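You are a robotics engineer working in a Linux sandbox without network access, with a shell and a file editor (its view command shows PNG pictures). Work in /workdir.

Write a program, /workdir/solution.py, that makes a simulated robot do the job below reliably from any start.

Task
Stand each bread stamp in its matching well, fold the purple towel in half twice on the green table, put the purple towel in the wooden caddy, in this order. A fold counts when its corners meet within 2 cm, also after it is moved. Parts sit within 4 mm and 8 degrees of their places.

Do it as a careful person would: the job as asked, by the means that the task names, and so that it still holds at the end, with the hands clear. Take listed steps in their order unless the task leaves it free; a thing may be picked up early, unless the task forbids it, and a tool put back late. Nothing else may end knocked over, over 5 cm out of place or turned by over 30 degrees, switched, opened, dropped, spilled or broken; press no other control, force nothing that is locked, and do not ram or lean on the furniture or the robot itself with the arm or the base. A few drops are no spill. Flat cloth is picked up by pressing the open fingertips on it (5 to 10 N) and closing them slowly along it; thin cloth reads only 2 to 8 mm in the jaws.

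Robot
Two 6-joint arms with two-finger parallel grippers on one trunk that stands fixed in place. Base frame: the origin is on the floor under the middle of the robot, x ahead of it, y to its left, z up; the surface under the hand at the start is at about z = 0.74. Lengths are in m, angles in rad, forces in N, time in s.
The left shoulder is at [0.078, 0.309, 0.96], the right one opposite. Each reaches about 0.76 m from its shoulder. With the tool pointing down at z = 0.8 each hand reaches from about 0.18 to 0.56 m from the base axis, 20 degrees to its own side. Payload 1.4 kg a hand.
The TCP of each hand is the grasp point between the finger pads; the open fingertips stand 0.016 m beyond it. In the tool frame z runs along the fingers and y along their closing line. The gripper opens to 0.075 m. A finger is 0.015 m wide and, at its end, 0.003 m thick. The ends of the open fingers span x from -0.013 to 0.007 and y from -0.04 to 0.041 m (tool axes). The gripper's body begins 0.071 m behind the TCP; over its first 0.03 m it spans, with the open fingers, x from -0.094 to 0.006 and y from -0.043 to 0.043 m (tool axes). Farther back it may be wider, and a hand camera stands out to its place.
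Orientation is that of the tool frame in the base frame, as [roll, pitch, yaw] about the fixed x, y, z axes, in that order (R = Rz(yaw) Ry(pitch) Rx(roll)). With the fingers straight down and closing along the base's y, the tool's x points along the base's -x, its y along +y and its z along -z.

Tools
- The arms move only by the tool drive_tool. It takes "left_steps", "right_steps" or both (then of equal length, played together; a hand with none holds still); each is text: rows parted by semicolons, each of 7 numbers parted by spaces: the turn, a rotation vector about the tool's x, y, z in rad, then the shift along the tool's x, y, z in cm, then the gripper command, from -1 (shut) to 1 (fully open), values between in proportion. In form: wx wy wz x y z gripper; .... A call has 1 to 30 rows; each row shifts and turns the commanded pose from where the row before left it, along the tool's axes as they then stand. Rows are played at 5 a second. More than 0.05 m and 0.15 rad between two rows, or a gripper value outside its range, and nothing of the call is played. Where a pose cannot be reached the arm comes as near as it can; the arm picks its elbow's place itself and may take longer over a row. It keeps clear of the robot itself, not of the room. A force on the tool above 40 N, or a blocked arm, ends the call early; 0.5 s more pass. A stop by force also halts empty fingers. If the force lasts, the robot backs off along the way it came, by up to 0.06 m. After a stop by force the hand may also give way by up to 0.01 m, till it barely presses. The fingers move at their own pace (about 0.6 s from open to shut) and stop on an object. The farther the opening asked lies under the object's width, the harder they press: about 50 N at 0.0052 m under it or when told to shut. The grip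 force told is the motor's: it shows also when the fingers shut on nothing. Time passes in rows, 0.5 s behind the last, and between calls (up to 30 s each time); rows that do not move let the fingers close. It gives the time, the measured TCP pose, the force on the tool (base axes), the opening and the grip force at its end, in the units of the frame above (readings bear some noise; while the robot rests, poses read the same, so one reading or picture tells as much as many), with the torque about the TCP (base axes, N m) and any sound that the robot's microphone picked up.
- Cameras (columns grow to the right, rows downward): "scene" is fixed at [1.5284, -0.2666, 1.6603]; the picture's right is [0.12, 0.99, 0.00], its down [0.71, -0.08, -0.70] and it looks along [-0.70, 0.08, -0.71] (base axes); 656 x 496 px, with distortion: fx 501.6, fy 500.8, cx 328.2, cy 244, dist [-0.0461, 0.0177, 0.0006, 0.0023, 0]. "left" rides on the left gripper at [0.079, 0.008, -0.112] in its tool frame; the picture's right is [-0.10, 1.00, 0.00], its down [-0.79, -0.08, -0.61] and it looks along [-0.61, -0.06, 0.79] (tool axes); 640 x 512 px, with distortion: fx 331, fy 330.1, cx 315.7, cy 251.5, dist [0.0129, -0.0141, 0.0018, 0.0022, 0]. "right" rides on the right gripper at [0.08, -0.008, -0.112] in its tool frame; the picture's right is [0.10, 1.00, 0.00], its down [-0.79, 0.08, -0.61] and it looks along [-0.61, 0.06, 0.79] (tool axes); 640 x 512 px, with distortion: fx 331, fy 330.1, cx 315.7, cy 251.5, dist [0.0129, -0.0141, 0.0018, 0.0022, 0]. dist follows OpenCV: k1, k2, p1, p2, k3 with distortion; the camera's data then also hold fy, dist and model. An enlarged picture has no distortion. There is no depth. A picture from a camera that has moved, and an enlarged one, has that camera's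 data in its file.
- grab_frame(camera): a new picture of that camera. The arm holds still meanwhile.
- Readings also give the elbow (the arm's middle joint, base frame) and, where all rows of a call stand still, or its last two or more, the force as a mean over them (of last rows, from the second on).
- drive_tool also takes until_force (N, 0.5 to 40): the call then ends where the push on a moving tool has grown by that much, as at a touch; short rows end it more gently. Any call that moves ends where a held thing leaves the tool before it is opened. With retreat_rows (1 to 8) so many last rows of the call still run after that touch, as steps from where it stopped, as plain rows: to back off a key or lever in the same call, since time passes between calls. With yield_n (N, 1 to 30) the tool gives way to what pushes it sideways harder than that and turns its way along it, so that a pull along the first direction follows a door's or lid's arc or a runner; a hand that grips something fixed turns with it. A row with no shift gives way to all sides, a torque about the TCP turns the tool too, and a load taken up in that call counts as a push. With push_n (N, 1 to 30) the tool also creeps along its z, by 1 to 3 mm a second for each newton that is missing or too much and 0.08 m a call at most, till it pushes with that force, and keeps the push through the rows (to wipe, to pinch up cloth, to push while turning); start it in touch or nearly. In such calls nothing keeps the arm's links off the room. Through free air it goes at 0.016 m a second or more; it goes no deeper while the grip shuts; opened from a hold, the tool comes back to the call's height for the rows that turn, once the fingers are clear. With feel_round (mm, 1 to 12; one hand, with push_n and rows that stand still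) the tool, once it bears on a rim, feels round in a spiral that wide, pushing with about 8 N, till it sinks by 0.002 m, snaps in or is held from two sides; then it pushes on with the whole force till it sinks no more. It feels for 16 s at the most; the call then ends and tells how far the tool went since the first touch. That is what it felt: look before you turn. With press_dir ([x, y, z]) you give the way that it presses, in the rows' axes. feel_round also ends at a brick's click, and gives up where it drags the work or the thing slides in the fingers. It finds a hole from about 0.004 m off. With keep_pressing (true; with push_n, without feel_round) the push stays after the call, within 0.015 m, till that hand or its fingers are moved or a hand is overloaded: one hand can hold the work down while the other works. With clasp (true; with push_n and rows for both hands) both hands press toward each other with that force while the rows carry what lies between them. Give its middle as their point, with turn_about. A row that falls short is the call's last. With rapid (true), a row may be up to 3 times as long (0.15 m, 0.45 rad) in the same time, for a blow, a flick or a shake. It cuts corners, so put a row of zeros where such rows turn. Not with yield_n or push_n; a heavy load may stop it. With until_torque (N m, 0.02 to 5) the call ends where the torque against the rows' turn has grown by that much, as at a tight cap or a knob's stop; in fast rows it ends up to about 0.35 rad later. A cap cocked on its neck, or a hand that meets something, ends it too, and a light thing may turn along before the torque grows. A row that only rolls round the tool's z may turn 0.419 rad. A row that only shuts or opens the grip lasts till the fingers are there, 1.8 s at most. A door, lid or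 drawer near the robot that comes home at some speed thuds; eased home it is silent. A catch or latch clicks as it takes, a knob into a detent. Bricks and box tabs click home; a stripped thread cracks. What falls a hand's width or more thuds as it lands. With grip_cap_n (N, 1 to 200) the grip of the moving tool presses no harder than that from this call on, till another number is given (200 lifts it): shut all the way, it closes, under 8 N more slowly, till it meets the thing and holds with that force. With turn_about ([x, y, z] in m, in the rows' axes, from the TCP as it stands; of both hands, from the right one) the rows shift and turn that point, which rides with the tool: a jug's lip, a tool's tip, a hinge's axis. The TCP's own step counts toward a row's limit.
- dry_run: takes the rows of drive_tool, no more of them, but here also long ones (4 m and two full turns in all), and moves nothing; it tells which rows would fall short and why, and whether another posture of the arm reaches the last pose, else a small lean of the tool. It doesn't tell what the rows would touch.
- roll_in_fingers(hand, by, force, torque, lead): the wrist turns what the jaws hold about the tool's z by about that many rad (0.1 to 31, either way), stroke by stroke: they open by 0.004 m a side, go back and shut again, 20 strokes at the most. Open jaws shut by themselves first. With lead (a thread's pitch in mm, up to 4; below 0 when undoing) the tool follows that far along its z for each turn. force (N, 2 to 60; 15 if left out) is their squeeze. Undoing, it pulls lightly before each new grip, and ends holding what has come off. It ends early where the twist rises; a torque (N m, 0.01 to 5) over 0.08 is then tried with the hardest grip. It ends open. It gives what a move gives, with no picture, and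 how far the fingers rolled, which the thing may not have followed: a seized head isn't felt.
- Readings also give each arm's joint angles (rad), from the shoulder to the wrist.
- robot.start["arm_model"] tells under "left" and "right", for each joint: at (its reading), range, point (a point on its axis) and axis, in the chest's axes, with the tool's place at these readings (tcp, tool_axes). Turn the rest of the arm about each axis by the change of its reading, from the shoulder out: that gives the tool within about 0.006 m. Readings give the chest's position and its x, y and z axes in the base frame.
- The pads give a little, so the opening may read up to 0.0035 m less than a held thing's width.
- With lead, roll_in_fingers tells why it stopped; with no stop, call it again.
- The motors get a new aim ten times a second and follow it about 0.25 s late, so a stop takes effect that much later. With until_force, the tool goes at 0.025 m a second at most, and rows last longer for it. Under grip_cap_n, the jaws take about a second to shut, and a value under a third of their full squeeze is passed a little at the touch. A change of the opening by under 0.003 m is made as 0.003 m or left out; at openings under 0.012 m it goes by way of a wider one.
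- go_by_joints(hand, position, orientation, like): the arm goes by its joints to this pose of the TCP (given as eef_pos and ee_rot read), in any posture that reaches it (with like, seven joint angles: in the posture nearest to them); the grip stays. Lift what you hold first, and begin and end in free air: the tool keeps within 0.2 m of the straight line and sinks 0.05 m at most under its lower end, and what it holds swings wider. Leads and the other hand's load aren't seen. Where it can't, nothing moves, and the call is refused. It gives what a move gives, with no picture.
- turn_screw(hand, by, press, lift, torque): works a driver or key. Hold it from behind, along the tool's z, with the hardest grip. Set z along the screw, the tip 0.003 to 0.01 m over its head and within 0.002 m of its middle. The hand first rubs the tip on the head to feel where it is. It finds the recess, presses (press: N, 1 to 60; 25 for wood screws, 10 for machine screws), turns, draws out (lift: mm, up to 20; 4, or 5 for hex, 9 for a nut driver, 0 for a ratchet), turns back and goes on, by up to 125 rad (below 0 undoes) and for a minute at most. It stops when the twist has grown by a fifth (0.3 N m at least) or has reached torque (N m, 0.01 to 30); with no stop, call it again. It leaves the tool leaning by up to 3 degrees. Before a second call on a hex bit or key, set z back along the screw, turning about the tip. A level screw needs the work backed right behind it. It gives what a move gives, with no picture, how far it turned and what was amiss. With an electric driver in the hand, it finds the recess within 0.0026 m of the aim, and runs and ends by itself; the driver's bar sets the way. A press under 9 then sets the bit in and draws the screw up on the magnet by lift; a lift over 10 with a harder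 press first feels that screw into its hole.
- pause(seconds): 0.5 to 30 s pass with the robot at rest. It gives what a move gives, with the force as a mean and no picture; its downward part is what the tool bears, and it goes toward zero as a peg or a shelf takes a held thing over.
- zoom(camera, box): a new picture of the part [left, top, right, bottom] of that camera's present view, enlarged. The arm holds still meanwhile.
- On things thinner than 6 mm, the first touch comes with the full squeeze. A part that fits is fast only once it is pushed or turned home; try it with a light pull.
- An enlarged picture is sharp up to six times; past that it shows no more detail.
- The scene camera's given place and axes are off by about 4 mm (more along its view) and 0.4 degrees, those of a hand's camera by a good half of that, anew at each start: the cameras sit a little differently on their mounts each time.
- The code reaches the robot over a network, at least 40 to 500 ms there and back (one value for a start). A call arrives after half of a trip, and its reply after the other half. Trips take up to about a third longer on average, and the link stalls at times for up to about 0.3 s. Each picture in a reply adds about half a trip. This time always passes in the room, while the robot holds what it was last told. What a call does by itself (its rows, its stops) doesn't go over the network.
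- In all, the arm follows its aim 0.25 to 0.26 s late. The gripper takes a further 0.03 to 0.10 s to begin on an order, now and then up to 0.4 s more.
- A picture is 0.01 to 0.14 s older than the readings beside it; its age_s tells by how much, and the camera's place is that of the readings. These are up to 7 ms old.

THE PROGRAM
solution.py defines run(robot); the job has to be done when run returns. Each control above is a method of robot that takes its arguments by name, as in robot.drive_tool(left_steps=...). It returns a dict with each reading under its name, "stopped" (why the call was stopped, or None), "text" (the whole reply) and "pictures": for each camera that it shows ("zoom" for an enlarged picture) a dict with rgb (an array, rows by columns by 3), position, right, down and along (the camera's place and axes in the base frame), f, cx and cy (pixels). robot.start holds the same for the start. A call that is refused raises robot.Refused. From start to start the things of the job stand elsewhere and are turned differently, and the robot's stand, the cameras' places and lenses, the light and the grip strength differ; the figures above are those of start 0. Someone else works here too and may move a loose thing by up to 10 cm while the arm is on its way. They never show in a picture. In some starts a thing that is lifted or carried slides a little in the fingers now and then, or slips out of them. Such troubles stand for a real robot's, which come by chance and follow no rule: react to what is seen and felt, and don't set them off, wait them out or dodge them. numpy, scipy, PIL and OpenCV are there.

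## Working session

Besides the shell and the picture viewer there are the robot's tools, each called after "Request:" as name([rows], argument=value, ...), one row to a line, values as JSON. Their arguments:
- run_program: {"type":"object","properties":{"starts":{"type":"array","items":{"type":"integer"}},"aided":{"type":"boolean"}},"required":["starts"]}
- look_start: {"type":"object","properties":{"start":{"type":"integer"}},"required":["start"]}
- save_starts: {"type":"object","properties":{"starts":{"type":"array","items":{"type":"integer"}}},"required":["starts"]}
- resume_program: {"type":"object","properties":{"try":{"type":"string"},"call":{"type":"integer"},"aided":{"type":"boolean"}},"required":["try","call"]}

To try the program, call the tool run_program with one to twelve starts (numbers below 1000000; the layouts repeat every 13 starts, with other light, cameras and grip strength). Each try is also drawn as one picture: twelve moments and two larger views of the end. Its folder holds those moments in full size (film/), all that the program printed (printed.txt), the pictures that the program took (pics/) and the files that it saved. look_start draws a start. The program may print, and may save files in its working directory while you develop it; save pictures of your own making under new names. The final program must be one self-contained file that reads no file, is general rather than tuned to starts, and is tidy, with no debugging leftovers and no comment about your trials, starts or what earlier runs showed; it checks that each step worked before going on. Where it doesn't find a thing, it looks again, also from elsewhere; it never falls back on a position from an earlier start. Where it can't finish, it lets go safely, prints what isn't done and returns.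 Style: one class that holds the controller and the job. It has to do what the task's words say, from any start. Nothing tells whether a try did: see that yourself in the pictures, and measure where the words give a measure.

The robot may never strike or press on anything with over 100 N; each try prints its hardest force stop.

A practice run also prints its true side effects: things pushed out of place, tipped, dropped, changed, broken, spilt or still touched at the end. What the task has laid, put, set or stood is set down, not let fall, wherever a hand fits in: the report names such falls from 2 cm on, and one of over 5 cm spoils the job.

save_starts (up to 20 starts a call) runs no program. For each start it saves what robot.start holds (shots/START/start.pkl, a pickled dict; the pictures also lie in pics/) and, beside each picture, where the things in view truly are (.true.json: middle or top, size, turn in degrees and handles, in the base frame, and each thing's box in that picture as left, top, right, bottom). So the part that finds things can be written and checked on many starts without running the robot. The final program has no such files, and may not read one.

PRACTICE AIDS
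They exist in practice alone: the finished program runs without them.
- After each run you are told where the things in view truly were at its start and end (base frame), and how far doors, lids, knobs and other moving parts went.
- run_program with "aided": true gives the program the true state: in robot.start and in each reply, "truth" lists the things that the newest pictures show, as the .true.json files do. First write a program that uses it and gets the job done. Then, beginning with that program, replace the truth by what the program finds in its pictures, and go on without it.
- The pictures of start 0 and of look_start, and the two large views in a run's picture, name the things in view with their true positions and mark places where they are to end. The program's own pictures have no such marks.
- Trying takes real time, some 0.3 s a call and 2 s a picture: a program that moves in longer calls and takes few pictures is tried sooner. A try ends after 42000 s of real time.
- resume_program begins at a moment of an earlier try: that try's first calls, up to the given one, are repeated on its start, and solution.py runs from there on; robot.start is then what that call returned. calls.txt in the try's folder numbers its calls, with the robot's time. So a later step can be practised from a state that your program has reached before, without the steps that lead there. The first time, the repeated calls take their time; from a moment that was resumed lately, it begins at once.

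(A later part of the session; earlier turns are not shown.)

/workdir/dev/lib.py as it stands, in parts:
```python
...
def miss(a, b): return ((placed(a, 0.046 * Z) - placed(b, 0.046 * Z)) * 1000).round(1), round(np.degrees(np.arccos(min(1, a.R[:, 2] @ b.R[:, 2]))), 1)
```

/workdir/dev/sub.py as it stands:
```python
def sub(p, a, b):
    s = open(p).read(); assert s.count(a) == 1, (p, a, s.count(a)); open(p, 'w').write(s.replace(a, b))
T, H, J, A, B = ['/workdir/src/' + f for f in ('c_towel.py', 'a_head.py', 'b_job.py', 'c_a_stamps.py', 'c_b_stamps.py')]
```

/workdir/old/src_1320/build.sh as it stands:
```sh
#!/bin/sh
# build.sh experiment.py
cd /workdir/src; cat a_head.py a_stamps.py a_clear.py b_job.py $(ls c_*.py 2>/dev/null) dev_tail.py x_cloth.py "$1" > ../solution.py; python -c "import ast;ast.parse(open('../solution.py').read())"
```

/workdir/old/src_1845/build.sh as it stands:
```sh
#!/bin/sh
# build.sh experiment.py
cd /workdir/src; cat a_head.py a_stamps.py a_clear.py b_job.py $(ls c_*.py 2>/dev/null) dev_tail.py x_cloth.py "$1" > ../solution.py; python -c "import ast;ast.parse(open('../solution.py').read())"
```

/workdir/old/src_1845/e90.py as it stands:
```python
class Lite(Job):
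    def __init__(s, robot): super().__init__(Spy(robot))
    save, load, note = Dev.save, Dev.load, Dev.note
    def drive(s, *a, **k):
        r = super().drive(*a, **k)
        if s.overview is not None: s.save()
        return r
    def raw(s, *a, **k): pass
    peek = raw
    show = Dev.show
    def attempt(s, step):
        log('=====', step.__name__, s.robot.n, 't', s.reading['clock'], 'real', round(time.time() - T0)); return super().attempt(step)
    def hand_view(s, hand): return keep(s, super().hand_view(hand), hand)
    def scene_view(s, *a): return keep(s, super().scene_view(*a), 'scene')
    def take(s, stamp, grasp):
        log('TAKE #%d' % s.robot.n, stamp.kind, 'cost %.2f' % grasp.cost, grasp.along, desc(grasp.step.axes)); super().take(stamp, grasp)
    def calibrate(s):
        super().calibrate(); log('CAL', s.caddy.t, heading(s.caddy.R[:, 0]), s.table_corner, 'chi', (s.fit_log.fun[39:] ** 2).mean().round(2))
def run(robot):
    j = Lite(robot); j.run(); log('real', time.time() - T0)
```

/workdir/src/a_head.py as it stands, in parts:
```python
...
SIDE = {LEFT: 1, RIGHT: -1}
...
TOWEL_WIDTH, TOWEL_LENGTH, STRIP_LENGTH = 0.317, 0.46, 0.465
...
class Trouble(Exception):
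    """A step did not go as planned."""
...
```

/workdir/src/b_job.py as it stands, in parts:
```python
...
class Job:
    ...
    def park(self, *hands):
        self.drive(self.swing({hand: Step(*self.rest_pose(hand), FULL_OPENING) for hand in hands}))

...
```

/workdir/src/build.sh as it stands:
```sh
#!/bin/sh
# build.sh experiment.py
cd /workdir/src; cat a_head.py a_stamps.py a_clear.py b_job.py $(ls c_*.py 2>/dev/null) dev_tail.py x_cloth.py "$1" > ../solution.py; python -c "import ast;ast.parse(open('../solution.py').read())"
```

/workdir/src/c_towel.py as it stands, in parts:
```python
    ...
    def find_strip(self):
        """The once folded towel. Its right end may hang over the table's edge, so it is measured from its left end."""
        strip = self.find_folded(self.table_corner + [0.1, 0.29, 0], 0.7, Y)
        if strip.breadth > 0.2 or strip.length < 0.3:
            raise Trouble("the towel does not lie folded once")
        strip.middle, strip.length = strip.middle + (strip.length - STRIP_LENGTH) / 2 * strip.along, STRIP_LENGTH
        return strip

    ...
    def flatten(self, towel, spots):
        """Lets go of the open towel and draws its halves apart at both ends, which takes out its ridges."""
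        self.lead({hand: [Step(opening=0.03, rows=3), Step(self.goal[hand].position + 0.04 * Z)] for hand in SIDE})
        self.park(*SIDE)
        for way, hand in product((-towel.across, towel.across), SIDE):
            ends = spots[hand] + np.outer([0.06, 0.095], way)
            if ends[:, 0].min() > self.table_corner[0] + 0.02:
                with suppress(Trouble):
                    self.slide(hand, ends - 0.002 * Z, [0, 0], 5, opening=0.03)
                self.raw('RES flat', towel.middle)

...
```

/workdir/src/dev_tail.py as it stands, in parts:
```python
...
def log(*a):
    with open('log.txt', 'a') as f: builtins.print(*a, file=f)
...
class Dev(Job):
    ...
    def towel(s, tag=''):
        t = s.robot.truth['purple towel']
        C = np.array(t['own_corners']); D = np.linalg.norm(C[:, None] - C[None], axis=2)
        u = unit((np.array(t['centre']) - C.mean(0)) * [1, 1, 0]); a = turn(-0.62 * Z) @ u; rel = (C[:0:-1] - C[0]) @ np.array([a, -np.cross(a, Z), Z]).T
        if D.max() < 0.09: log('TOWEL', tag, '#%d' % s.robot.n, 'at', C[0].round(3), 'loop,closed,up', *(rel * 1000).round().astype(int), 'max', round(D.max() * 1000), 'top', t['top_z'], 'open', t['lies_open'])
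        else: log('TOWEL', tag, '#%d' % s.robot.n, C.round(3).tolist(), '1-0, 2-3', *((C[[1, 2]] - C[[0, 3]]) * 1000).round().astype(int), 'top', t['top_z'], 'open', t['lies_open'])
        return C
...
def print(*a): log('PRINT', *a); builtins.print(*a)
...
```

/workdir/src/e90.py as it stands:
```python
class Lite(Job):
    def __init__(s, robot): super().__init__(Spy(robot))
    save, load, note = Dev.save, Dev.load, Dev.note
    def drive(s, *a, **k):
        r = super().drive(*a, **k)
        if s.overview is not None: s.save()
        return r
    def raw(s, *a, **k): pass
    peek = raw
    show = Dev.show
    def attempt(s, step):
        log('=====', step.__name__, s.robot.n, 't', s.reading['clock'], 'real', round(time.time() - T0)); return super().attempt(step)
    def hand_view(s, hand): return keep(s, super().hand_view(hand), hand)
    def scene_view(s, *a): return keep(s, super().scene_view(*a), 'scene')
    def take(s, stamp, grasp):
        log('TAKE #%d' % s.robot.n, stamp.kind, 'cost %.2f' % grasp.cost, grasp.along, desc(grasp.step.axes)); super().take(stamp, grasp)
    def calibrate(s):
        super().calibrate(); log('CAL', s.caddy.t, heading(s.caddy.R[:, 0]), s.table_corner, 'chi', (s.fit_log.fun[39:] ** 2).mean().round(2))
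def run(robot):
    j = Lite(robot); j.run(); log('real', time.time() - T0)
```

```bash
cd /workdir; python - <<'E'
import glob,re
for d in sorted(glob.glob('runs/18[2-9]_*')):
    t=open(d+'/log.txt').read()
    st=[float(x) for x in re.findall(r'length 0.465 breadth ([\d.]+)',t)]
    pk=[(round(1000*float(a)),round(1000*float(b))) for a,b in re.findall(r'length (0\.2[\d]*) breadth ([\d.]+)',t)]
    if st: print(d[5:], round(1000*min(st)), round(1000*max(st)), pk[0], pk[-1], 'max', max(p[0] for p in pk), max(p[1] for p in pk)) if pk else print(d, st)
E
sed -n '/===== fold_across/,/===== stand/p' runs/189_start1066/log.txt | grep -v 'routes\|lack\|slide' | sed 's/  */ /g' | cut -c1-190
```

```text
182_start1013 156 157 (232, 170) (238, 165) max 238 170
182_start1015 158 159 (238, 160) (225, 159) max 238 160
182_start1016 156 158 (240, 162) (231, 166) max 240 170
182_start1017 154 155 (241, 174) (233, 165) max 241 174
182_start1018 156 157 (242, 175) (227, 159) max 242 175
182_start1023 158 159 (242, 163) (247, 172) max 247 172
183_start1019 157 159 (239, 172) (229, 161) max 239 172
183_start1020 159 159 (232, 164) (228, 161) max 232 164
183_start1024 155 156 (237, 175) (237, 164) max 240 175
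183_start1026 158 158 (228, 167) (232, 165) max 232 167
183_start1027 157 157 (241, 169) (230, 161) max 241 169
183_start1029 154 156 (238, 169) (227, 160) max 238 169
185_start1030 159 160 (235, 167) (230, 164) max 235 167
185_start1031 156 157 (236, 165) (228, 158) max 236 165
185_start1032 152 152 (229, 156) (241, 167) max 248 167
185_start1033 157 157 (239, 170) (226, 160) max 239 170
185_start1034 156 156 (241, 175) (226, 161) max 241 175
185_start1035 155 157 (238, 174) (226, 154) max 238 174
186_start1036 154 156 (229, 166) (238, 160) max 238 166
186_start1037 157 158 (242, 162) (230, 162) max 242 164
186_start1039 159 161 (236, 158) (230, 161) max 237 165
186_start1040 153 156 (237, 169) (236, 165) max 237 169
186_start1041 158 159 (239, 162) (232, 162) max 242 166
188_start1024 154 157 (244, 179) (225, 159) max 244 179
188_start1036 157 158 (239, 170) (227, 161) max 239 170
188_start1037 159 159 (248, 167) (236, 167) max 248 167
188_start1038 156 157 (247, 166) (235, 155) max 247 168
188_start1040 154 156 (237, 170) (233, 162) max 237 170
188_start1053 154 154 (244, 174) (225, 158) max 244 174
189_start1042 157 158 (242, 171) (231, 162) max 242 171
189_start1043 158 159 (244, 163) (243, 163) max 244 167
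189_start1044 157 158 (253, 165) (237, 162) max 253 166
189_start1045 174 178 (232, 170) (246, 179) max 254 188
189_start1046 156 156 (240, 171) (227, 160) max 240 171
189_start1066 150 154 (231, 170) (252, 168) max 252 171
===== fold_across 138 t 241.3 real 1091
 note #141 rough [ 0.3554 -0.5541 0.74 ] side [ 0.2794 -0.5147 0.74 ] hem [ 0.3517 -0.5471 0.74 ] edge [ 0.3517 -0.6347 0.74 ]
 note #141 length 0.465 breadth 0.1535 angle -0.0086 short 0.1051 aside -0.0118
 note #150 rough [ 0.373 -0.6573 0.74 ] side [ 0.296 -0.6183 0.74 ] hem [ 0.3684 -0.6503 0.74 ] edge [ 0.3684 -0.6349 0.74 ]
 note #150 length 0.465 breadth 0.1502 angle -0.013 short 0.0021 aside 0.0058
 note #154 rough [ 0.373 -0.6573 0.74 ] side [ 0.2969 -0.6183 0.74 ] hem [ 0.3693 -0.6493 0.74 ] edge [ 0.3693 -0.6332 0.74 ]
0.6700000000000004 #156 r t 272.3 [ 0.3558 -0.6171 0.7516] err [-0.3 -1.8 2.2] [-0.1 0.3 -0.1] dq [ -1. -1. -10. 9. 5. 3.] F [-0.5, 3.3, 0.8] w 0.0722 0.1
 note #161 bite 0.0154 aside 0.0757 tail [ 0.2912 -0.1904 0.74 ] drawn -0.013 w 0.0023
 note #162 miss [-0.0004 0.0002 0.0206] w 0.0023
===== stow_towel 165 t 288.9 real 1509
 note #166 length 0.2308 breadth 0.1705 miss [-0.0386 -0.1571 0. ] angle 1.6403
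 note #172 length 0.2428 breadth 0.1596 miss [-0.0131 -0.0059 0. ] angle -0.0718
 note #175 rough [ 0.2778 -0.1691 0.74 ] side [ 0.3239 -0.2541 0.74 ] hem [ 0.2919 -0.2012 0.74 ] edge [ 0.2738 -0.2012 0.74 ]
 note #175 length 0.2428 breadth 0.1596 angle -0.0702 short 0.0356 aside 0.0144
 note #185 rough [ 0.2499 -0.1586 0.74 ] side [ 0.2933 -0.2451 0.74 ] hem [ 0.2621 -0.1913 0.74 ] edge [ 0.2723 -0.1913 0.74 ]
 note #185 length 0.2425 breadth 0.1592 angle -0.0391 short 0.0073 aside 0.0039
 note #197 rough [ 0.2448 -0.1585 0.74 ] side [ 0.2874 -0.2452 0.74 ] hem [ 0.2569 -0.1911 0.74 ] edge [ 0.2739 -0.1911 0.74 ]
 note #197 length 0.2429 breadth 0.159 angle -0.0296 short 0.0005 aside 0.0038
 note #198 caddy_share 0.9532 moved [ 0.0002 -0.0001 0. ] shift [0 0] score 0.8555999994277954
0.27 #200 l t 359.5 [ 0.2921 -0.1863 0.7496] err [-4.4 -2.4 0.8] [-0.3 0.8 -0.3] dq [ 5. -1. -7. 10. -13. 7.] F [-0.9, -2.4, 1.5] w 0.0722 0.7
 note #209 length 0.252 breadth 0.1714 miss [-0.0125 0.0001 0. ] angle -0.1208 jut [0.0099 0.0043]
 note #215 length 0.2515 breadth 0.1683 miss [-0.0072 -0.0008 0. ] angle 0.0463 jut [-0.0013 -0.0052]
===== stand_stamps 215 t 397.1 real 2512
```

```bash
cd /workdir; python - <<'E'
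exec(open('/workdir/dev/sub.py').read())
sub(T, "product((-towel.across, towel.across), SIDE)", "product((towel.across, -towel.across), SIDE)")
sub(T, """        self.park(*SIDE)
        self.find_strip()
""", """        self.park(*SIDE)
        if self.find_strip().breadth > TOWEL_WIDTH / 2 + 0.012:
            raise Trouble("the towel's halves do not meet")
""")
E
cat > src/u.sh <<'E'
# compact log of the last N unaided runs
cd /workdir; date; for d in $(ls -dtr runs/* | tail -${1:-1}); do echo "== ${d#runs/} takes $(grep -c TAKE $d/log.txt) $(grep '^real' $d/log.txt | cut -c1-10) cant $(grep -o 'now .*' $d/log.txt | tr '\n' ' ')"; grep 'up \[\|PRINT\|TEXT\|bite\|jut' $d/log.txt | grep -v 'PRINT Done' | sed 's/  */ /g; s/ lean.*//; s/ note //; s/tail.*drawn/drawn/; s/miss.*angle/angle/' | cut -c1-130; grep -A30 Traceback $d/printed.txt | grep -v '\^\|~~' | cut -c1-160 | tail -3; done
E
sh src/build.sh e90.py
```

```text
(no output)
```

Request:
run_program(starts=[1047,1048,1049,1050,1051,1052])

```text
start 1047: the program ran to its end; ended at 647 s after 309 calls; force stops 0; side effects: none; picture: runs/193_start1047/film.png
truly, at the start (base frame, m): wooden caddy middle [0.471, 0.199, 0.755], turned 89.0 degrees; smallest bread stamp middle [0.487, 0.4, 0.796], turned 90.0 degrees; small bread stamp middle [0.663, 0.519, 0.755], turned -4.0 degrees; medium bread stamp middle [0.356, 0.4, 0.796], turned 90.0 degrees; large bread stamp middle [0.426, 0.4, 0.796], turned 90.0 degrees; largest bread stamp middle [0.554, 0.4, 0.796], turned 90.0 degrees; purple towel middle [0.444, -0.341, 0.739], its own corners [[0.546, -0.075, 0.741], [0.242, -0.151, 0.726], [0.344, -0.547, 0.679], [0.651, -0.525, 0.741]], 98% lying open; green table top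 [0.67, 0.07, 0.74], turned 90.0 degrees; wooden caddy top [0.47, 0.163, 0.748], turned 89.0 degrees; stamp board middle [0.49, 0.4, 0.745], turned 90.0 degrees; iron middle [0.43, 0.95, 0.935], turned 90.0 degrees; creased white napkin middle [0.129, 0.951, 0.86], its own corners [[0.283, 0.813, 0.86], [0.286, 1.075, 0.86], [-0.017, 1.083, 0.86], [-0.02, 0.821, 0.86]], 100% lying open
truly, at the end (base frame, m): wooden caddy middle [0.471, 0.199, 0.755], turned 89.0 degrees; smallest bread stamp middle [0.589, 0.298, 0.794], turned 110.0 degrees; small bread stamp middle [0.542, 0.3, 0.794], turned -115.0 degrees; medium bread stamp middle [0.491, 0.299, 0.794], turned 90.0 degrees; large bread stamp middle [0.434, 0.301, 0.794], turned 61.0 degrees; largest bread stamp middle [0.369, 0.302, 0.794], turned 50.0 degrees; purple towel middle [0.469, 0.165, 0.752], its own corners [[0.362, 0.087, 0.749], [0.363, 0.078, 0.752], [0.365, 0.091, 0.753], [0.369, 0.086, 0.754]], 27% lying open; green table top [0.67, 0.07, 0.74], turned 90.0 degrees; wooden caddy top [0.47, 0.163, 0.748], turned 89.0 degrees; stamp board middle [0.49, 0.4, 0.745], turned 90.0 degrees
truly, parts that move: iron heat dial turns from 0 (shut) to 270 (open) degrees: 0 at the start, 0 to 0 on the way, 0 at the end; noodle machine crank turns from 0 (shut) to 360 (open) degrees: -0 at the start, -0 to -0 on the way, -0 at the end
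Looking again: the small stamp did not stay as it was set.
Looking again: a hand was stopped: stopped in row 2 (left hand): the held thing left the tool; the commanded pose is now the measured one.
Flattening the towel: it did not rise in one even ridge.
Flattening the towel: it did not rise in one even ridge.
Done.

start 1048: the program ran to its end; ended at 354 s after 194 calls; force stops 0; side effects: none; picture: runs/193_start1048/film.png
truly, at the start (base frame, m): wooden caddy middle [0.47, 0.19, 0.755], turned 90.0 degrees; smallest bread stamp middle [0.512, 0.374, 0.796], turned 83.0 degrees; small bread stamp middle [0.646, 0.4, 0.796], turned 55.0 degrees; medium bread stamp middle [0.35, 0.445, 0.796], turned -168.0 degrees; large bread stamp middle [0.456, 0.434, 0.796], turned 77.0 degrees; largest bread stamp middle [0.564, 0.435, 0.796], turned 93.0 degrees; purple towel middle [0.44, -0.336, 0.739], its own corners [[0.599, -0.099, 0.741], [0.282, -0.105, 0.742], [0.288, -0.546, 0.711], [0.603, -0.549, 0.717]], 99% lying open; green table top [0.67, 0.07, 0.74], turned 90.0 degrees; wooden caddy top [0.47, 0.154, 0.748], turned 90.0 degrees; stamp board middle [0.498, 0.409, 0.745], turned 88.0 degrees
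truly, at the end (base frame, m): wooden caddy middle [0.47, 0.19, 0.755], turned 90.0 degrees; smallest bread stamp middle [0.587, 0.291, 0.794], turned 103.0 degrees; small bread stamp middle [0.541, 0.291, 0.794], turned 65.0 degrees; medium bread stamp middle [0.489, 0.292, 0.794], turned 142.0 degrees; large bread stamp middle [0.432, 0.291, 0.794], turned 38.0 degrees; largest bread stamp middle [0.367, 0.29, 0.794], turned 13.0 degrees; purple towel middle [0.478, 0.157, 0.753], its own corners [[0.375, 0.081, 0.749], [0.376, 0.073, 0.75], [0.367, 0.08, 0.752], [0.369, 0.078, 0.757]], 26% lying open; green table top [0.67, 0.07, 0.74], turned 90.0 degrees; wooden caddy top [0.47, 0.154, 0.748], turned 90.0 degrees; stamp board middle [0.498, 0.409, 0.745], turned 88.0 degrees
truly, parts that move: noodle machine crank turns from 0 (shut) to 360 (open) degrees: -0 at the start, -0 to -0 on the way, -0 at the end
Done.

start 1049: the program ran to its end; ended at 820 s after 453 calls; force stops 6, the hardest at 43 N; side effects: none; picture: runs/193_start1049/film.png
truly, at the start (base frame, m): wooden caddy middle [0.52, 0.19, 0.755], turned 90.0 degrees; smallest bread stamp middle [0.471, 0.505, 0.754], turned -179.0 degrees; small bread stamp middle [0.665, 0.386, 0.796], turned -93.0 degrees; medium bread stamp middle [0.406, 0.4, 0.796], turned 90.0 degrees; large bread stamp middle [0.482, 0.37, 0.796], turned 176.0 degrees; largest bread stamp middle [0.574, 0.397, 0.796], turned -87.0 degrees; purple towel middle [0.511, -0.349, 0.738], its own corners [[0.709, -0.145, 0.741], [0.396, -0.094, 0.742], [0.321, -0.546, 0.73], [0.633, -0.539, 0.675]], 96% lying open; green table top [0.72, 0.07, 0.74], turned 90.0 degrees; wooden caddy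 top [0.52, 0.154, 0.748], turned 90.0 degrees; stamp board middle [0.54, 0.4, 0.745], turned 90.0 degrees
truly, at the end (base frame, m): wooden caddy middle [0.49, 0.236, 0.755], turned 92.0 degrees; smallest bread stamp middle [0.604, 0.339, 0.794], turned 13.0 degrees; small bread stamp middle [0.557, 0.338, 0.794], turned -72.0 degrees; medium bread stamp middle [0.476, 0.345, 0.775], turned 94.0 degrees; large bread stamp middle [0.58, 0.493, 0.76], turned -84.0 degrees; largest bread stamp middle [0.384, 0.334, 0.794], turned -148.0 degrees; purple towel middle [0.511, -0.349, 0.738], its own corners [[0.709, -0.145, 0.741], [0.396, -0.094, 0.742], [0.321, -0.546, 0.73], [0.633, -0.539, 0.675]], 96% lying open; green table top [0.72, 0.07, 0.74], turned 90.0 degrees; wooden caddy top [0.491, 0.2, 0.748], turned 92.0 degrees; stamp board middle [0.536, 0.417, 0.745], turned 92.0 degrees
Looking again: a hand was stopped: stopped in row 17 (left hand): the held thing left the tool; the commanded pose is now the measured one.
Looking again: a hand was stopped: stopped in row 5 (left hand): the force on the tool passed its limit at 42 N (the readings are from after the stop); the commanded pose is now the measured one.
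Looking again: the large stamp is not where it was.
Looking again: something is in the left hand's way.
Stopped: not every stamp stands in its well.
Looking again: something is in the left hand's way.
Looking again: a hand was stopped: stopped in row 5 (left hand): the force on the tool passed its limit at 42 N (the readings are from after the stop); the commanded pose is now the measured one.
Looking again: a hand was stopped: stopped in row 5 (left hand): the force on the tool passed its limit at 42 N (the readings are from after the stop); the commanded pose is now the measured one.
Looking again: a hand was stopped: stopped in row 5 (left hand): the force on the tool passed its limit at 40 N (the readings are from after the stop); the commanded pose is now the measured one.
Stopped: not every stamp stands in its well.
Looking again: a hand was stopped: stopped in row 5 (left hand): the force on the tool passed its limit at 40 N (the readings are from after the stop); the commanded pose is now the measured one.
Looking again: a hand was stopped: stopped in row 5 (left hand): the force on the tool passed its limit at 43 N (the readings are from after the stop); the commanded pose is now the measured one.
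Looking again: something is in the left hand's way.
Looking again: the smallest stamp did not stay as it was set.
Stopped: not every stamp stands in its well.
Not done: standing the stamps in their wells, the towel's first fold, the towel's second fold, putting the towel in the caddy, the last check of the stamps.

start 1050: the program ran to its end; ended at 452 s after 218 calls; force stops 0; side effects: none; picture: runs/193_start1050/film.png
truly, at the start (base frame, m): wooden caddy middle [0.52, 0.19, 0.755], turned 90.0 degrees; smallest bread stamp middle [0.747, 0.448, 0.754], turned -86.0 degrees; small bread stamp middle [0.683, 0.369, 0.796], turned -169.0 degrees; medium bread stamp middle [0.367, 0.536, 0.757], turned -117.0 degrees; large bread stamp middle [0.476, 0.4, 0.796], turned 90.0 degrees; largest bread stamp middle [0.589, 0.459, 0.792], turned 58.0 degrees; purple towel middle [0.504, -0.321, 0.74], its own corners [[0.63, -0.064, 0.741], [0.316, -0.112, 0.742], [0.384, -0.554, 0.713], [0.697, -0.521, 0.741]], 100% lying open; green table top [0.72, 0.07, 0.74], turned 90.0 degrees; wooden caddy top [0.52, 0.154, 0.748], turned 90.0 degrees; stamp board middle [0.54, 0.4, 0.745], turned 90.0 degrees
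truly, at the end (base frame, m): wooden caddy middle [0.52, 0.19, 0.755], turned 90.0 degrees; smallest bread stamp middle [0.636, 0.291, 0.794], turned -99.0 degrees; small bread stamp middle [0.59, 0.291, 0.794], turned -139.0 degrees; medium bread stamp middle [0.539, 0.291, 0.794], turned 75.0 degrees; large bread stamp middle [0.481, 0.292, 0.794], turned 70.0 degrees; largest bread stamp middle [0.417, 0.291, 0.794], turned 68.0 degrees; purple towel middle [0.53, 0.149, 0.752], its own corners [[0.428, 0.068, 0.749], [0.427, 0.063, 0.751], [0.423, 0.071, 0.752], [0.426, 0.066, 0.754]], 27% lying open; green table top [0.72, 0.07, 0.74], turned 90.0 degrees; wooden caddy top [0.52, 0.154, 0.748], turned 90.0 degrees; stamp board middle [0.538, 0.399, 0.745], turned 90.0 degrees
truly, parts that move: iron heat dial turns from 0 (shut) to 270 (open) degrees: 0 at the start, 0 to 0 on the way, 0 at the end; noodle machine crank turns from 0 (shut) to 360 (open) degrees: -0 at the start, -0 to -0 on the way, -0 at the end
Done.

start 1051: the program ran to its end; ended at 448 s after 234 calls; force stops 0; side effects: none; picture: runs/193_start1051/film.png
truly, at the start (base frame, m): wooden caddy middle [0.52, 0.19, 0.755], turned 90.0 degrees; smallest bread stamp middle [0.531, 0.396, 0.796], turned 90.0 degrees; small bread stamp middle [0.66, 0.511, 0.756], turned -175.0 degrees; medium bread stamp middle [0.385, 0.414, 0.796], turned -115.0 degrees; large bread stamp middle [0.47, 0.396, 0.796], turned 90.0 degrees; largest bread stamp middle [0.593, 0.375, 0.796], turned -87.0 degrees; purple towel middle [0.48, -0.318, 0.74], its own corners [[0.659, -0.096, 0.741], [0.343, -0.072, 0.742], [0.307, -0.532, 0.741], [0.622, -0.553, 0.73]],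 100% lying open; green table top [0.72, 0.07, 0.74], turned 90.0 degrees; wooden caddy top [0.52, 0.154, 0.748], turned 90.0 degrees; stamp board middle [0.534, 0.396, 0.745], turned 90.0 degrees
truly, at the end (base frame, m): wooden caddy middle [0.52, 0.19, 0.755], turned 90.0 degrees; smallest bread stamp middle [0.636, 0.291, 0.794], turned 121.0 degrees; small bread stamp middle [0.59, 0.291, 0.794], turned -180.0 degrees; medium bread stamp middle [0.538, 0.29, 0.794], turned -125.0 degrees; large bread stamp middle [0.481, 0.291, 0.794], turned 80.0 degrees; largest bread stamp middle [0.417, 0.291, 0.794], turned -46.0 degrees; purple towel middle [0.529, 0.15, 0.752], its own corners [[0.423, 0.072, 0.749], [0.422, 0.068, 0.751], [0.422, 0.074, 0.752], [0.424, 0.069, 0.754]], 26% lying open; green table top [0.72, 0.07, 0.74], turned 90.0 degrees; wooden caddy top [0.52, 0.154, 0.748], turned 90.0 degrees; stamp board middle [0.534, 0.396, 0.745], turned 90.0 degrees
truly, parts that move: iron heat dial turns from 0 (shut) to 270 (open) degrees: 0 at the start, 0 to 0 on the way, 0 at the end; noodle machine crank turns from 0 (shut) to 360 (open) degrees: -0 at the start, -0 to -0 on the way, -0 at the end
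Looking again: the small stamp did not stay as it was set.
Looking again: the small stamp sits badly in the hand.
Done.

start 1052: the program ran to its end; ended at 563 s after 284 calls; force stops 0; side effects: none; picture: runs/193_start1052/film.png
truly, at the start (base frame, m): wooden caddy middle [0.47, 0.14, 0.755], turned 90.0 degrees; smallest bread stamp middle [0.495, 0.346, 0.796], turned 87.0 degrees; small bread stamp middle [0.657, 0.445, 0.755], turned -15.0 degrees; medium bread stamp middle [0.348, 0.49, 0.757], turned 4.0 degrees; large bread stamp middle [0.435, 0.384, 0.796], turned 110.0 degrees; largest bread stamp middle [0.57, 0.37, 0.796], turned 2.0 degrees; purple towel middle [0.466, -0.408, 0.737], its own corners [[0.58, -0.149, 0.741], [0.269, -0.211, 0.742], [0.357, -0.593, 0.663], [0.666, -0.597, 0.728]], 94% lying open; green table top [0.67, 0.02, 0.74], turned 90.0 degrees; wooden caddy top [0.47, 0.104, 0.748], turned 90.0 degrees; stamp board middle [0.498, 0.346, 0.745], turned 87.0 degrees
truly, at the end (base frame, m): wooden caddy middle [0.47, 0.14, 0.755], turned 90.0 degrees; smallest bread stamp middle [0.586, 0.241, 0.794], turned 17.0 degrees; small bread stamp middle [0.54, 0.24, 0.794], turned -139.0 degrees; medium bread stamp middle [0.489, 0.241, 0.794], turned 134.0 degrees; large bread stamp middle [0.431, 0.241, 0.794], turned 70.0 degrees; largest bread stamp middle [0.367, 0.241, 0.794], turned 32.0 degrees; purple towel middle [0.467, 0.097, 0.753], its own corners [[0.361, 0.026, 0.749], [0.355, 0.019, 0.751], [0.354, 0.026, 0.752], [0.357, 0.03, 0.754]], 26% lying open; green table top [0.67, 0.02, 0.74], turned 90.0 degrees; wooden caddy top [0.47, 0.104, 0.748], turned 90.0 degrees; stamp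 board middle [0.498, 0.346, 0.745], turned 87.0 degrees
truly, parts that move: iron heat dial turns from 0 (shut) to 270 (open) degrees: 0 at the start, 0 to 0 on the way, 0 at the end; noodle machine crank turns from 0 (shut) to 360 (open) degrees: -0 at the start, -0 to -0 on the way, -0 at the end
Flattening the towel: it did not rise in one even ridge.
Flattening the towel: it did not rise in one even ridge.
Done.
```

```bash
cd /workdir; sh src/u.sh 6
```

```text
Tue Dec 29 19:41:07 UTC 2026
== 193_start1048 takes 5 real 1478. cant now [ 0.0019 -0.0055] 
#125 up [-0.0847 -0.0337 -0.001 0.0255 0.0755 0.1253] w 0.002
#126 up [-0.1282 -0.082 -0.0325 0.0233 0.0723 0.1215] w 0.0019
#153 bite 0.0176 aside 0.0741 drawn -0.003 w 0.0026
#189 length 0.233 breadth 0.161 angle -0.0006 jut [-0.0168 -0.012 ]
== 193_start1051 takes 8 real 1774. cant now [-0.0045 -0.0147] 
PRINT Looking again: the small stamp did not stay as it was set.
PRINT Looking again: the small stamp sits badly in the hand.
#166 up [-0.0855 -0.0345 -0.0042 0.0243 0.0745 0.1255] w 0.0019
#167 up [-0.1285 -0.0825 -0.0332 0.021 0.07 0.1188] w 0.0019
#194 bite 0.0148 aside 0.0733 drawn -0.003 w 0.0026
#229 length 0.2265 breadth 0.1602 angle -0.0096 jut [-0.0179 -0.0104]
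== 193_start1050 takes 7 real 1806. cant now [ 0.0021 -0.0103] 
#150 up [-0.087 -0.0352 -0.003 0.0248 0.0745 0.1255] w 0.0019
#151 up [-0.0847 -0.035 0.0218 0.072 0.1218] w 0.0019
#178 bite 0.015 aside 0.073 drawn -0.004 w 0.0027
#213 length 0.2267 breadth 0.16 angle -0.0594 jut [-0.012 -0.0055]
== 193_start1052 takes 7 real 2320. cant now [-0.0021 -0.0185] now [ 0.0007 -0.0139] now [-0.0095 -0.0174] 
#152 up [-0.0875 -0.0367 -0.0005 0.0295 0.0795 0.128 ] w 0.002
PRINT Flattening the towel: it did not rise in one even ridge.
#185 up [-0.0867 -0.0342 -0.0005 0.029 0.0808 0.128 ] w 0.002
PRINT Flattening the towel: it did not rise in one even ridge.
#217 up [-0.085 -0.035 -0.0012 0.0275 0.077 0.1265] w 0.002
#218 up [-0.085 -0.0355 0.0235 0.0715 0.1198] w 0.002
#244 bite 0.0143 aside 0.0706 drawn -0.002 w 0.0024
#279 length 0.2237 breadth 0.1704 angle -0.0428 jut [-0.0177 -0.0055]
== 193_start1047 takes 9 real 2587. cant now the measured one now the measured one. now [-0.0056 -0.0171] now [-0.0029 -0.0127] now [-0.0083 -0.0187] 
PRINT Looking again: the small stamp did not stay as it was set.
 TEXT 112 stopped in row 2 (left hand): the held thing left the tool; the commanded pose is now the measured one
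PRINT Looking again: a hand was stopped: stopped in row 2 (left hand): the held thing left the tool; the commanded pose is now the
#180 up [-0.0877 -0.0367 0.0318 0.0823] w 0.0021
PRINT Flattening the towel: it did not rise in one even ridge.
#211 up [-0.0862 -0.0352 0.0303 0.081 0.1278] w 0.0021
PRINT Flattening the towel: it did not rise in one even ridge.
#242 up [-0.0842 -0.0327 -0.0055 0.0265 0.0763 0.1255] w 0.0021
#243 up [-0.0867 -0.0367 0.023 0.0718 0.12 ] w 0.0021
#269 bite 0.0155 aside 0.0766 drawn 0.001 w 0.0027
#304 length 0.2299 breadth 0.1688 angle 0.036 jut [-0.0191 -0.0004]
== 193_start1049 takes 15 real 2714. cant now the measured one now the measured one. now the measured one now the measured one. now the measured one now the measured one. now the measured one now the measured one. now the measured one now the measured one. now the measured one now the measured one. now the measured one now the measured one. 
 TEXT 33 stopped in row 17 (left hand): the held thing left the tool; the commanded pose is now the measured one
PRINT Looking again: a hand was stopped: stopped in row 17 (left hand): the held thing left the tool; the commanded pose is now th
 TEXT 85 stops so far: 1, the hardest at 42 N stopped in row 5 (left hand): the force on the tool passed its limit at 42 N (the re
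PRINT Looking again: a hand was stopped: stopped in row 5 (left hand): the force on the tool passed its limit at 42 N (the reading
 TEXT 87 stops so far: 1, the hardest at 42 N
 TEXT 89 stops so far: 1, the hardest at 42 N
 TEXT 90 stops so far: 1, the hardest at 42 N
 TEXT 91 stops so far: 1, the hardest at 42 N
 TEXT 92 stops so far: 1, the hardest at 42 N
 TEXT 93 stops so far: 1, the hardest at 42 N
 TEXT 95 stops so far: 1, the hardest at 42 N
 TEXT 96 stops so far: 1, the hardest at 42 N
 TEXT 98 stops so far: 1, the hardest at 42 N
 TEXT 100 stops so far: 1, the hardest at 42 N
 TEXT 102 stops so far: 1, the hardest at 42 N
PRINT Looking again: the large stamp is not where it was.
 TEXT 104 stops so far: 1, the hardest at 42 N
 TEXT 105 stops so far: 1, the hardest at 42 N
 TEXT 107 stops so far: 1, the hardest at 42 N
 TEXT 109 stops so far: 1, the hardest at 42 N
 TEXT 111 stops so far: 1, the hardest at 42 N
 TEXT 113 stops so far: 1, the hardest at 42 N
 TEXT 114 stops so far: 1, the hardest at 42 N
 TEXT 115 stops so far: 1, the hardest at 42 N
 TEXT 116 stops so far: 1, the hardest at 42 N
 TEXT 117 stops so far: 1, the hardest at 42 N
 TEXT 118 stops so far: 1, the hardest at 42 N
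 TEXT 120 stops so far: 1, the hardest at 42 N
 TEXT 122 stops so far: 1, the hardest at 42 N
 TEXT 123 stops so far: 1, the hardest at 42 N
 TEXT 124 stops so far: 1, the hardest at 42 N
PRINT Looking again: something is in the left hand's way.
 TEXT 126 stops so far: 1, the hardest at 42 N
 TEXT 128 stops so far: 1, the hardest at 42 N
 TEXT 129 stops so far: 1, the hardest at 42 N
 TEXT 130 stops so far: 1, the hardest at 42 N
 TEXT 131 stops so far: 1, the hardest at 42 N
 TEXT 132 stops so far: 1, the hardest at 42 N
 TEXT 134 stops so far: 1, the hardest at 42 N
PRINT Stopped: not every stamp stands in its well.
 TEXT 135 stops so far: 1, the hardest at 42 N
 TEXT 136 stops so far: 1, the hardest at 42 N
 TEXT 137 stops so far: 1, the hardest at 42 N
 TEXT 138 stops so far: 1, the hardest at 42 N
 TEXT 140 stops so far: 1, the hardest at 42 N
 TEXT 142 stops so far: 1, the hardest at 42 N
 TEXT 144 stops so far: 1, the hardest at 42 N
 TEXT 145 stops so far: 1, the hardest at 42 N
 TEXT 146 stops so far: 1, the hardest at 42 N
 TEXT 147 stops so far: 1, the hardest at 42 N
 TEXT 148 stops so far: 1, the hardest at 42 N
 TEXT 149 stops so far: 1, the hardest at 42 N
 TEXT 151 stops so far: 1, the hardest at 42 N
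 TEXT 153 stops so far: 1, the hardest at 42 N
 TEXT 154 stops so far: 1, the hardest at 42 N
 TEXT 155 stops so far: 1, the hardest at 42 N
PRINT Looking again: something is in the left hand's way.
 TEXT 157 stops so far: 1, the hardest at 42 N
 TEXT 159 stops so far: 1, the hardest at 42 N
 TEXT 160 stops so far: 1, the hardest at 42 N
 TEXT 161 stops so far: 1, the hardest at 42 N
 TEXT 162 stops so far: 1, the hardest at 42 N
 TEXT 164 stops so far: 1, the hardest at 42 N
 TEXT 165 stops so far: 1, the hardest at 42 N
 TEXT 167 stops so far: 1, the hardest at 42 N
 TEXT 169 stops so far: 1, the hardest at 42 N
 TEXT 171 stops so far: 1, the hardest at 42 N
 TEXT 173 stops so far: 1, the hardest at 42 N
 TEXT 174 stops so far: 1, the hardest at 42 N
 TEXT 175 stops so far: 1, the hardest at 42 N
 TEXT 176 stops so far: 1, the hardest at 42 N
 TEXT 177 stops so far: 1, the hardest at 42 N
 TEXT 179 stops so far: 1, the hardest at 42 N
 TEXT 181 stops so far: 1, the hardest at 42 N
 TEXT 182 stops so far: 1, the hardest at 42 N
 TEXT 183 stops so far: 1, the hardest at 42 N
 TEXT 184 stops so far: 1, the hardest at 42 N
 TEXT 185 stops so far: 1, the hardest at 42 N
 TEXT 186 stops so far: 1, the hardest at 42 N
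 TEXT 188 stops so far: 1, the hardest at 42 N
 TEXT 189 stops so far: 1, the hardest at 42 N
 TEXT 190 stops so far: 1, the hardest at 42 N
 TEXT 191 stops so far: 1, the hardest at 42 N
 TEXT 192 stops so far: 2, the hardest at 42 N stopped in row 5 (left hand): the force on the tool passed its limit at 42 N (the r
PRINT Looking again: a hand was stopped: stopped in row 5 (left hand): the force on the tool passed its limit at 42 N (the reading
 TEXT 194 stops so far: 2, the hardest at 42 N
 TEXT 196 stops so far: 2, the hardest at 42 N
 TEXT 197 stops so far: 2, the hardest at 42 N
 TEXT 198 stops so far: 2, the hardest at 42 N
 TEXT 199 stops so far: 2, the hardest at 42 N
 TEXT 200 stops so far: 2, the hardest at 42 N
 TEXT 201 stops so far: 2, the hardest at 42 N
 TEXT 203 stops so far: 2, the hardest at 42 N
 TEXT 204 stops so far: 2, the hardest at 42 N
 TEXT 206 stops so far: 2, the hardest at 42 N
 TEXT 208 stops so far: 2, the hardest at 42 N
 TEXT 210 stops so far: 2, the hardest at 42 N
 TEXT 212 stops so far: 2, the hardest at 42 N
 TEXT 213 stops so far: 2, the hardest at 42 N
 TEXT 214 stops so far: 2, the hardest at 42 N
 TEXT 215 stops so far: 2, the hardest at 42 N
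 TEXT 216 stops so far: 2, the hardest at 42 N
 TEXT 218 stops so far: 2, the hardest at 42 N
 TEXT 220 stops so far: 2, the hardest at 42 N
 TEXT 221 stops so far: 2, the hardest at 42 N
 TEXT 222 stops so far: 2, the hardest at 42 N
 TEXT 223 stops so far: 2, the hardest at 42 N
 TEXT 224 stops so far: 2, the hardest at 42 N
 TEXT 225 stops so far: 2, the hardest at 42 N
 TEXT 227 stops so far: 2, the hardest at 42 N
 TEXT 228 stops so far: 2, the hardest at 42 N
 TEXT 229 stops so far: 2, the hardest at 42 N
 TEXT 230 stops so far: 2, the hardest at 42 N
 TEXT 231 stops so far: 3, the hardest at 42 N stopped in row 5 (left hand): the force on the tool passed its limit at 42 N (the r
PRINT Looking again: a hand was stopped: stopped in row 5 (left hand): the force on the tool passed its limit at 42 N (the reading
 TEXT 233 stops so far: 3, the hardest at 42 N
 TEXT 235 stops so far: 3, the hardest at 42 N
 TEXT 236 stops so far: 3, the hardest at 42 N
 TEXT 237 stops so far: 3, the hardest at 42 N
 TEXT 238 stops so far: 3, the hardest at 42 N
 TEXT 240 stops so far: 3, the hardest at 42 N
 TEXT 241 stops so far: 3, the hardest at 42 N
 TEXT 243 stops so far: 3, the hardest at 42 N
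 TEXT 245 stops so far: 3, the hardest at 42 N
 TEXT 247 stops so far: 3, the hardest at 42 N
 TEXT 249 stops so far: 3, the hardest at 42 N
 TEXT 251 stops so far: 3, the hardest at 42 N
 TEXT 252 stops so far: 3, the hardest at 42 N
 TEXT 253 stops so far: 3, the hardest at 42 N
 TEXT 254 stops so far: 3, the hardest at 42 N
 TEXT 255 stops so far: 3, the hardest at 42 N
 TEXT 257 stops so far: 3, the hardest at 42 N
 TEXT 259 stops so far: 3, the hardest at 42 N
 TEXT 260 stops so far: 3, the hardest at 42 N
 TEXT 261 stops so far: 3, the hardest at 42 N
 TEXT 262 stops so far: 3, the hardest at 42 N
 TEXT 263 stops so far: 3, the hardest at 42 N
 TEXT 264 stops so far: 3, the hardest at 42 N
 TEXT 266 stops so far: 3, the hardest at 42 N
 TEXT 267 stops so far: 3, the hardest at 42 N
 TEXT 268 stops so far: 3, the hardest at 42 N
 TEXT 269 stops so far: 3, the hardest at 42 N
 TEXT 270 stops so far: 4, the hardest at 42 N stopped in row 5 (left hand): the force on the tool passed its limit at 40 N (the r
PRINT Looking again: a hand was stopped: stopped in row 5 (left hand): the force on the tool passed its limit at 40 N (the reading
 TEXT 272 stops so far: 4, the hardest at 42 N
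 TEXT 274 stops so far: 4, the hardest at 42 N
 TEXT 275 stops so far: 4, the hardest at 42 N
 TEXT 276 stops so far: 4, the hardest at 42 N
 TEXT 277 stops so far: 4, the hardest at 42 N
 TEXT 279 stops so far: 4, the hardest at 42 N
PRINT Stopped: not every stamp stands in its well.
 TEXT 280 stops so far: 4, the hardest at 42 N
 TEXT 281 stops so far: 4, the hardest at 42 N
 TEXT 282 stops so far: 4, the hardest at 42 N
 TEXT 283 stops so far: 4, the hardest at 42 N
 TEXT 285 stops so far: 4, the hardest at 42 N
 TEXT 287 stops so far: 4, the hardest at 42 N
 TEXT 289 stops so far: 4, the hardest at 42 N
 TEXT 291 stops so far: 4, the hardest at 42 N
 TEXT 292 stops so far: 4, the hardest at 42 N
 TEXT 293 stops so far: 4, the hardest at 42 N
 TEXT 294 stops so far: 4, the hardest at 42 N
 TEXT 295 stops so far: 4, the hardest at 42 N
 TEXT 296 stops so far: 4, the hardest at 42 N
 TEXT 298 stops so far: 4, the hardest at 42 N
 TEXT 300 stops so far: 4, the hardest at 42 N
 TEXT 301 stops so far: 4, the hardest at 42 N
 TEXT 302 stops so far: 4, the hardest at 42 N
 TEXT 303 stops so far: 4, the hardest at 42 N
 TEXT 304 stops so far: 4, the hardest at 42 N
 TEXT 305 stops so far: 4, the hardest at 42 N
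 TEXT 307 stops so far: 4, the hardest at 42 N
 TEXT 308 stops so far: 4, the hardest at 42 N
 TEXT 309 stops so far: 4, the hardest at 42 N
 TEXT 310 stops so far: 4, the hardest at 42 N
 TEXT 311 stops so far: 5, the hardest at 42 N stopped in row 5 (left hand): the force on the tool passed its limit at 40 N (the r
PRINT Looking again: a hand was stopped: stopped in row 5 (left hand): the force on the tool passed its limit at 40 N (the reading
 TEXT 313 stops so far: 5, the hardest at 42 N
 TEXT 315 stops so far: 5, the hardest at 42 N
 TEXT 316 stops so far: 5, the hardest at 42 N
 TEXT 317 stops so far: 5, the hardest at 42 N
 TEXT 318 stops so far: 5, the hardest at 42 N
 TEXT 320 stops so far: 5, the hardest at 42 N
 TEXT 321 stops so far: 5, the hardest at 42 N
 TEXT 323 stops so far: 5, the hardest at 42 N
 TEXT 325 stops so far: 5, the hardest at 42 N
 TEXT 327 stops so far: 5, the hardest at 42 N
 TEXT 329 stops so far: 5, the hardest at 42 N
 TEXT 330 stops so far: 5, the hardest at 42 N
 TEXT 331 stops so far: 5, the hardest at 42 N
 TEXT 332 stops so far: 5, the hardest at 42 N
 TEXT 333 stops so far: 5, the hardest at 42 N
 TEXT 335 stops so far: 5, the hardest at 42 N
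 TEXT 337 stops so far: 5, the hardest at 42 N
 TEXT 338 stops so far: 5, the hardest at 42 N
 TEXT 339 stops so far: 5, the hardest at 42 N
 TEXT 340 stops so far: 5, the hardest at 42 N
 TEXT 341 stops so far: 5, the hardest at 42 N
 TEXT 342 stops so far: 5, the hardest at 42 N
 TEXT 344 stops so far: 5, the hardest at 42 N
 TEXT 345 stops so far: 5, the hardest at 42 N
 TEXT 346 stops so far: 5, the hardest at 42 N
 TEXT 347 stops so far: 5, the hardest at 42 N
 TEXT 348 stops so far: 6, the hardest at 43 N stopped in row 5 (left hand): the force on the tool passed its limit at 43 N (the r
PRINT Looking again: a hand was stopped: stopped in row 5 (left hand): the force on the tool passed its limit at 43 N (the reading
 TEXT 350 stops so far: 6, the hardest at 43 N
 TEXT 352 stops so far: 6, the hardest at 43 N
 TEXT 353 stops so far: 6, the hardest at 43 N
 TEXT 354 stops so far: 6, the hardest at 43 N
 TEXT 355 stops so far: 6, the hardest at 43 N
 TEXT 357 stops so far: 6, the hardest at 43 N
 TEXT 358 stops so far: 6, the hardest at 43 N
 TEXT 360 stops so far: 6, the hardest at 43 N
 TEXT 362 stops so far: 6, the hardest at 43 N
 TEXT 364 stops so far: 6, the hardest at 43 N
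 TEXT 366 stops so far: 6, the hardest at 43 N
 TEXT 367 stops so far: 6, the hardest at 43 N
 TEXT 368 stops so far: 6, the hardest at 43 N
 TEXT 369 stops so far: 6, the hardest at 43 N
 TEXT 370 stops so far: 6, the hardest at 43 N
 TEXT 371 stops so far: 6, the hardest at 43 N
 TEXT 373 stops so far: 6, the hardest at 43 N
 TEXT 375 stops so far: 6, the hardest at 43 N
 TEXT 376 stops so far: 6, the hardest at 43 N
 TEXT 377 stops so far: 6, the hardest at 43 N
 TEXT 378 stops so far: 6, the hardest at 43 N
 TEXT 379 stops so far: 6, the hardest at 43 N
 TEXT 380 stops so far: 6, the hardest at 43 N
 TEXT 382 stops so far: 6, the hardest at 43 N
 TEXT 383 stops so far: 6, the hardest at 43 N
 TEXT 384 stops so far: 6, the hardest at 43 N
PRINT Looking again: something is in the left hand's way.
 TEXT 386 stops so far: 6, the hardest at 43 N
 TEXT 388 stops so far: 6, the hardest at 43 N
 TEXT 389 stops so far: 6, the hardest at 43 N
 TEXT 390 stops so far: 6, the hardest at 43 N
 TEXT 391 stops so far: 6, the hardest at 43 N
 TEXT 393 stops so far: 6, the hardest at 43 N
 TEXT 394 stops so far: 6, the hardest at 43 N
 TEXT 396 stops so far: 6, the hardest at 43 N
 TEXT 398 stops so far: 6, the hardest at 43 N
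 TEXT 400 stops so far: 6, the hardest at 43 N
 TEXT 402 stops so far: 6, the hardest at 43 N
 TEXT 404 stops so far: 6, the hardest at 43 N
 TEXT 405 stops so far: 6, the hardest at 43 N
 TEXT 406 stops so far: 6, the hardest at 43 N
 TEXT 407 stops so far: 6, the hardest at 43 N
 TEXT 408 stops so far: 6, the hardest at 43 N
 TEXT 410 stops so far: 6, the hardest at 43 N
 TEXT 412 stops so far: 6, the hardest at 43 N
 TEXT 413 stops so far: 6, the hardest at 43 N
 TEXT 414 stops so far: 6, the hardest at 43 N
 TEXT 415 stops so far: 6, the hardest at 43 N
 TEXT 416 stops so far: 6, the hardest at 43 N
 TEXT 417 stops so far: 6, the hardest at 43 N
 TEXT 419 stops so far: 6, the hardest at 43 N
 TEXT 421 stops so far: 6, the hardest at 43 N
 TEXT 422 stops so far: 6, the hardest at 43 N
 TEXT 423 stops so far: 6, the hardest at 43 N
 TEXT 424 stops so far: 6, the hardest at 43 N
 TEXT 425 stops so far: 6, the hardest at 43 N
 TEXT 426 stops so far: 6, the hardest at 43 N
 TEXT 427 stops so far: 6, the hardest at 43 N
 TEXT 428 stops so far: 6, the hardest at 43 N
 TEXT 429 stops so far: 6, the hardest at 43 N
 TEXT 430 stops so far: 6, the hardest at 43 N
 TEXT 432 stops so far: 6, the hardest at 43 N
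 TEXT 434 stops so far: 6, the hardest at 43 N
 TEXT 435 stops so far: 6, the hardest at 43 N
 TEXT 436 stops so far: 6, the hardest at 43 N
 TEXT 437 stops so far: 6, the hardest at 43 N
 TEXT 438 stops so far: 6, the hardest at 43 N
 TEXT 439 stops so far: 6, the hardest at 43 N
 TEXT 441 stops so far: 6, the hardest at 43 N
 TEXT 443 stops so far: 6, the hardest at 43 N
 TEXT 444 stops so far: 6, the hardest at 43 N
 TEXT 445 stops so far: 6, the hardest at 43 N
 TEXT 446 stops so far: 6, the hardest at 43 N
 TEXT 447 stops so far: 6, the hardest at 43 N
 TEXT 448 stops so far: 6, the hardest at 43 N
PRINT Looking again: the smallest stamp did not stay as it was set.
 TEXT 450 stops so far: 6, the hardest at 43 N
PRINT Stopped: not every stamp stands in its well.
 TEXT 451 stops so far: 6, the hardest at 43 N
 TEXT 452 stops so far: 6, the hardest at 43 N
 TEXT 453 stops so far: 6, the hardest at 43 N
PRINT Not done: standing the stamps in their wells, the towel's first fold, the towel's second fold, putting the towel in the cadd
```

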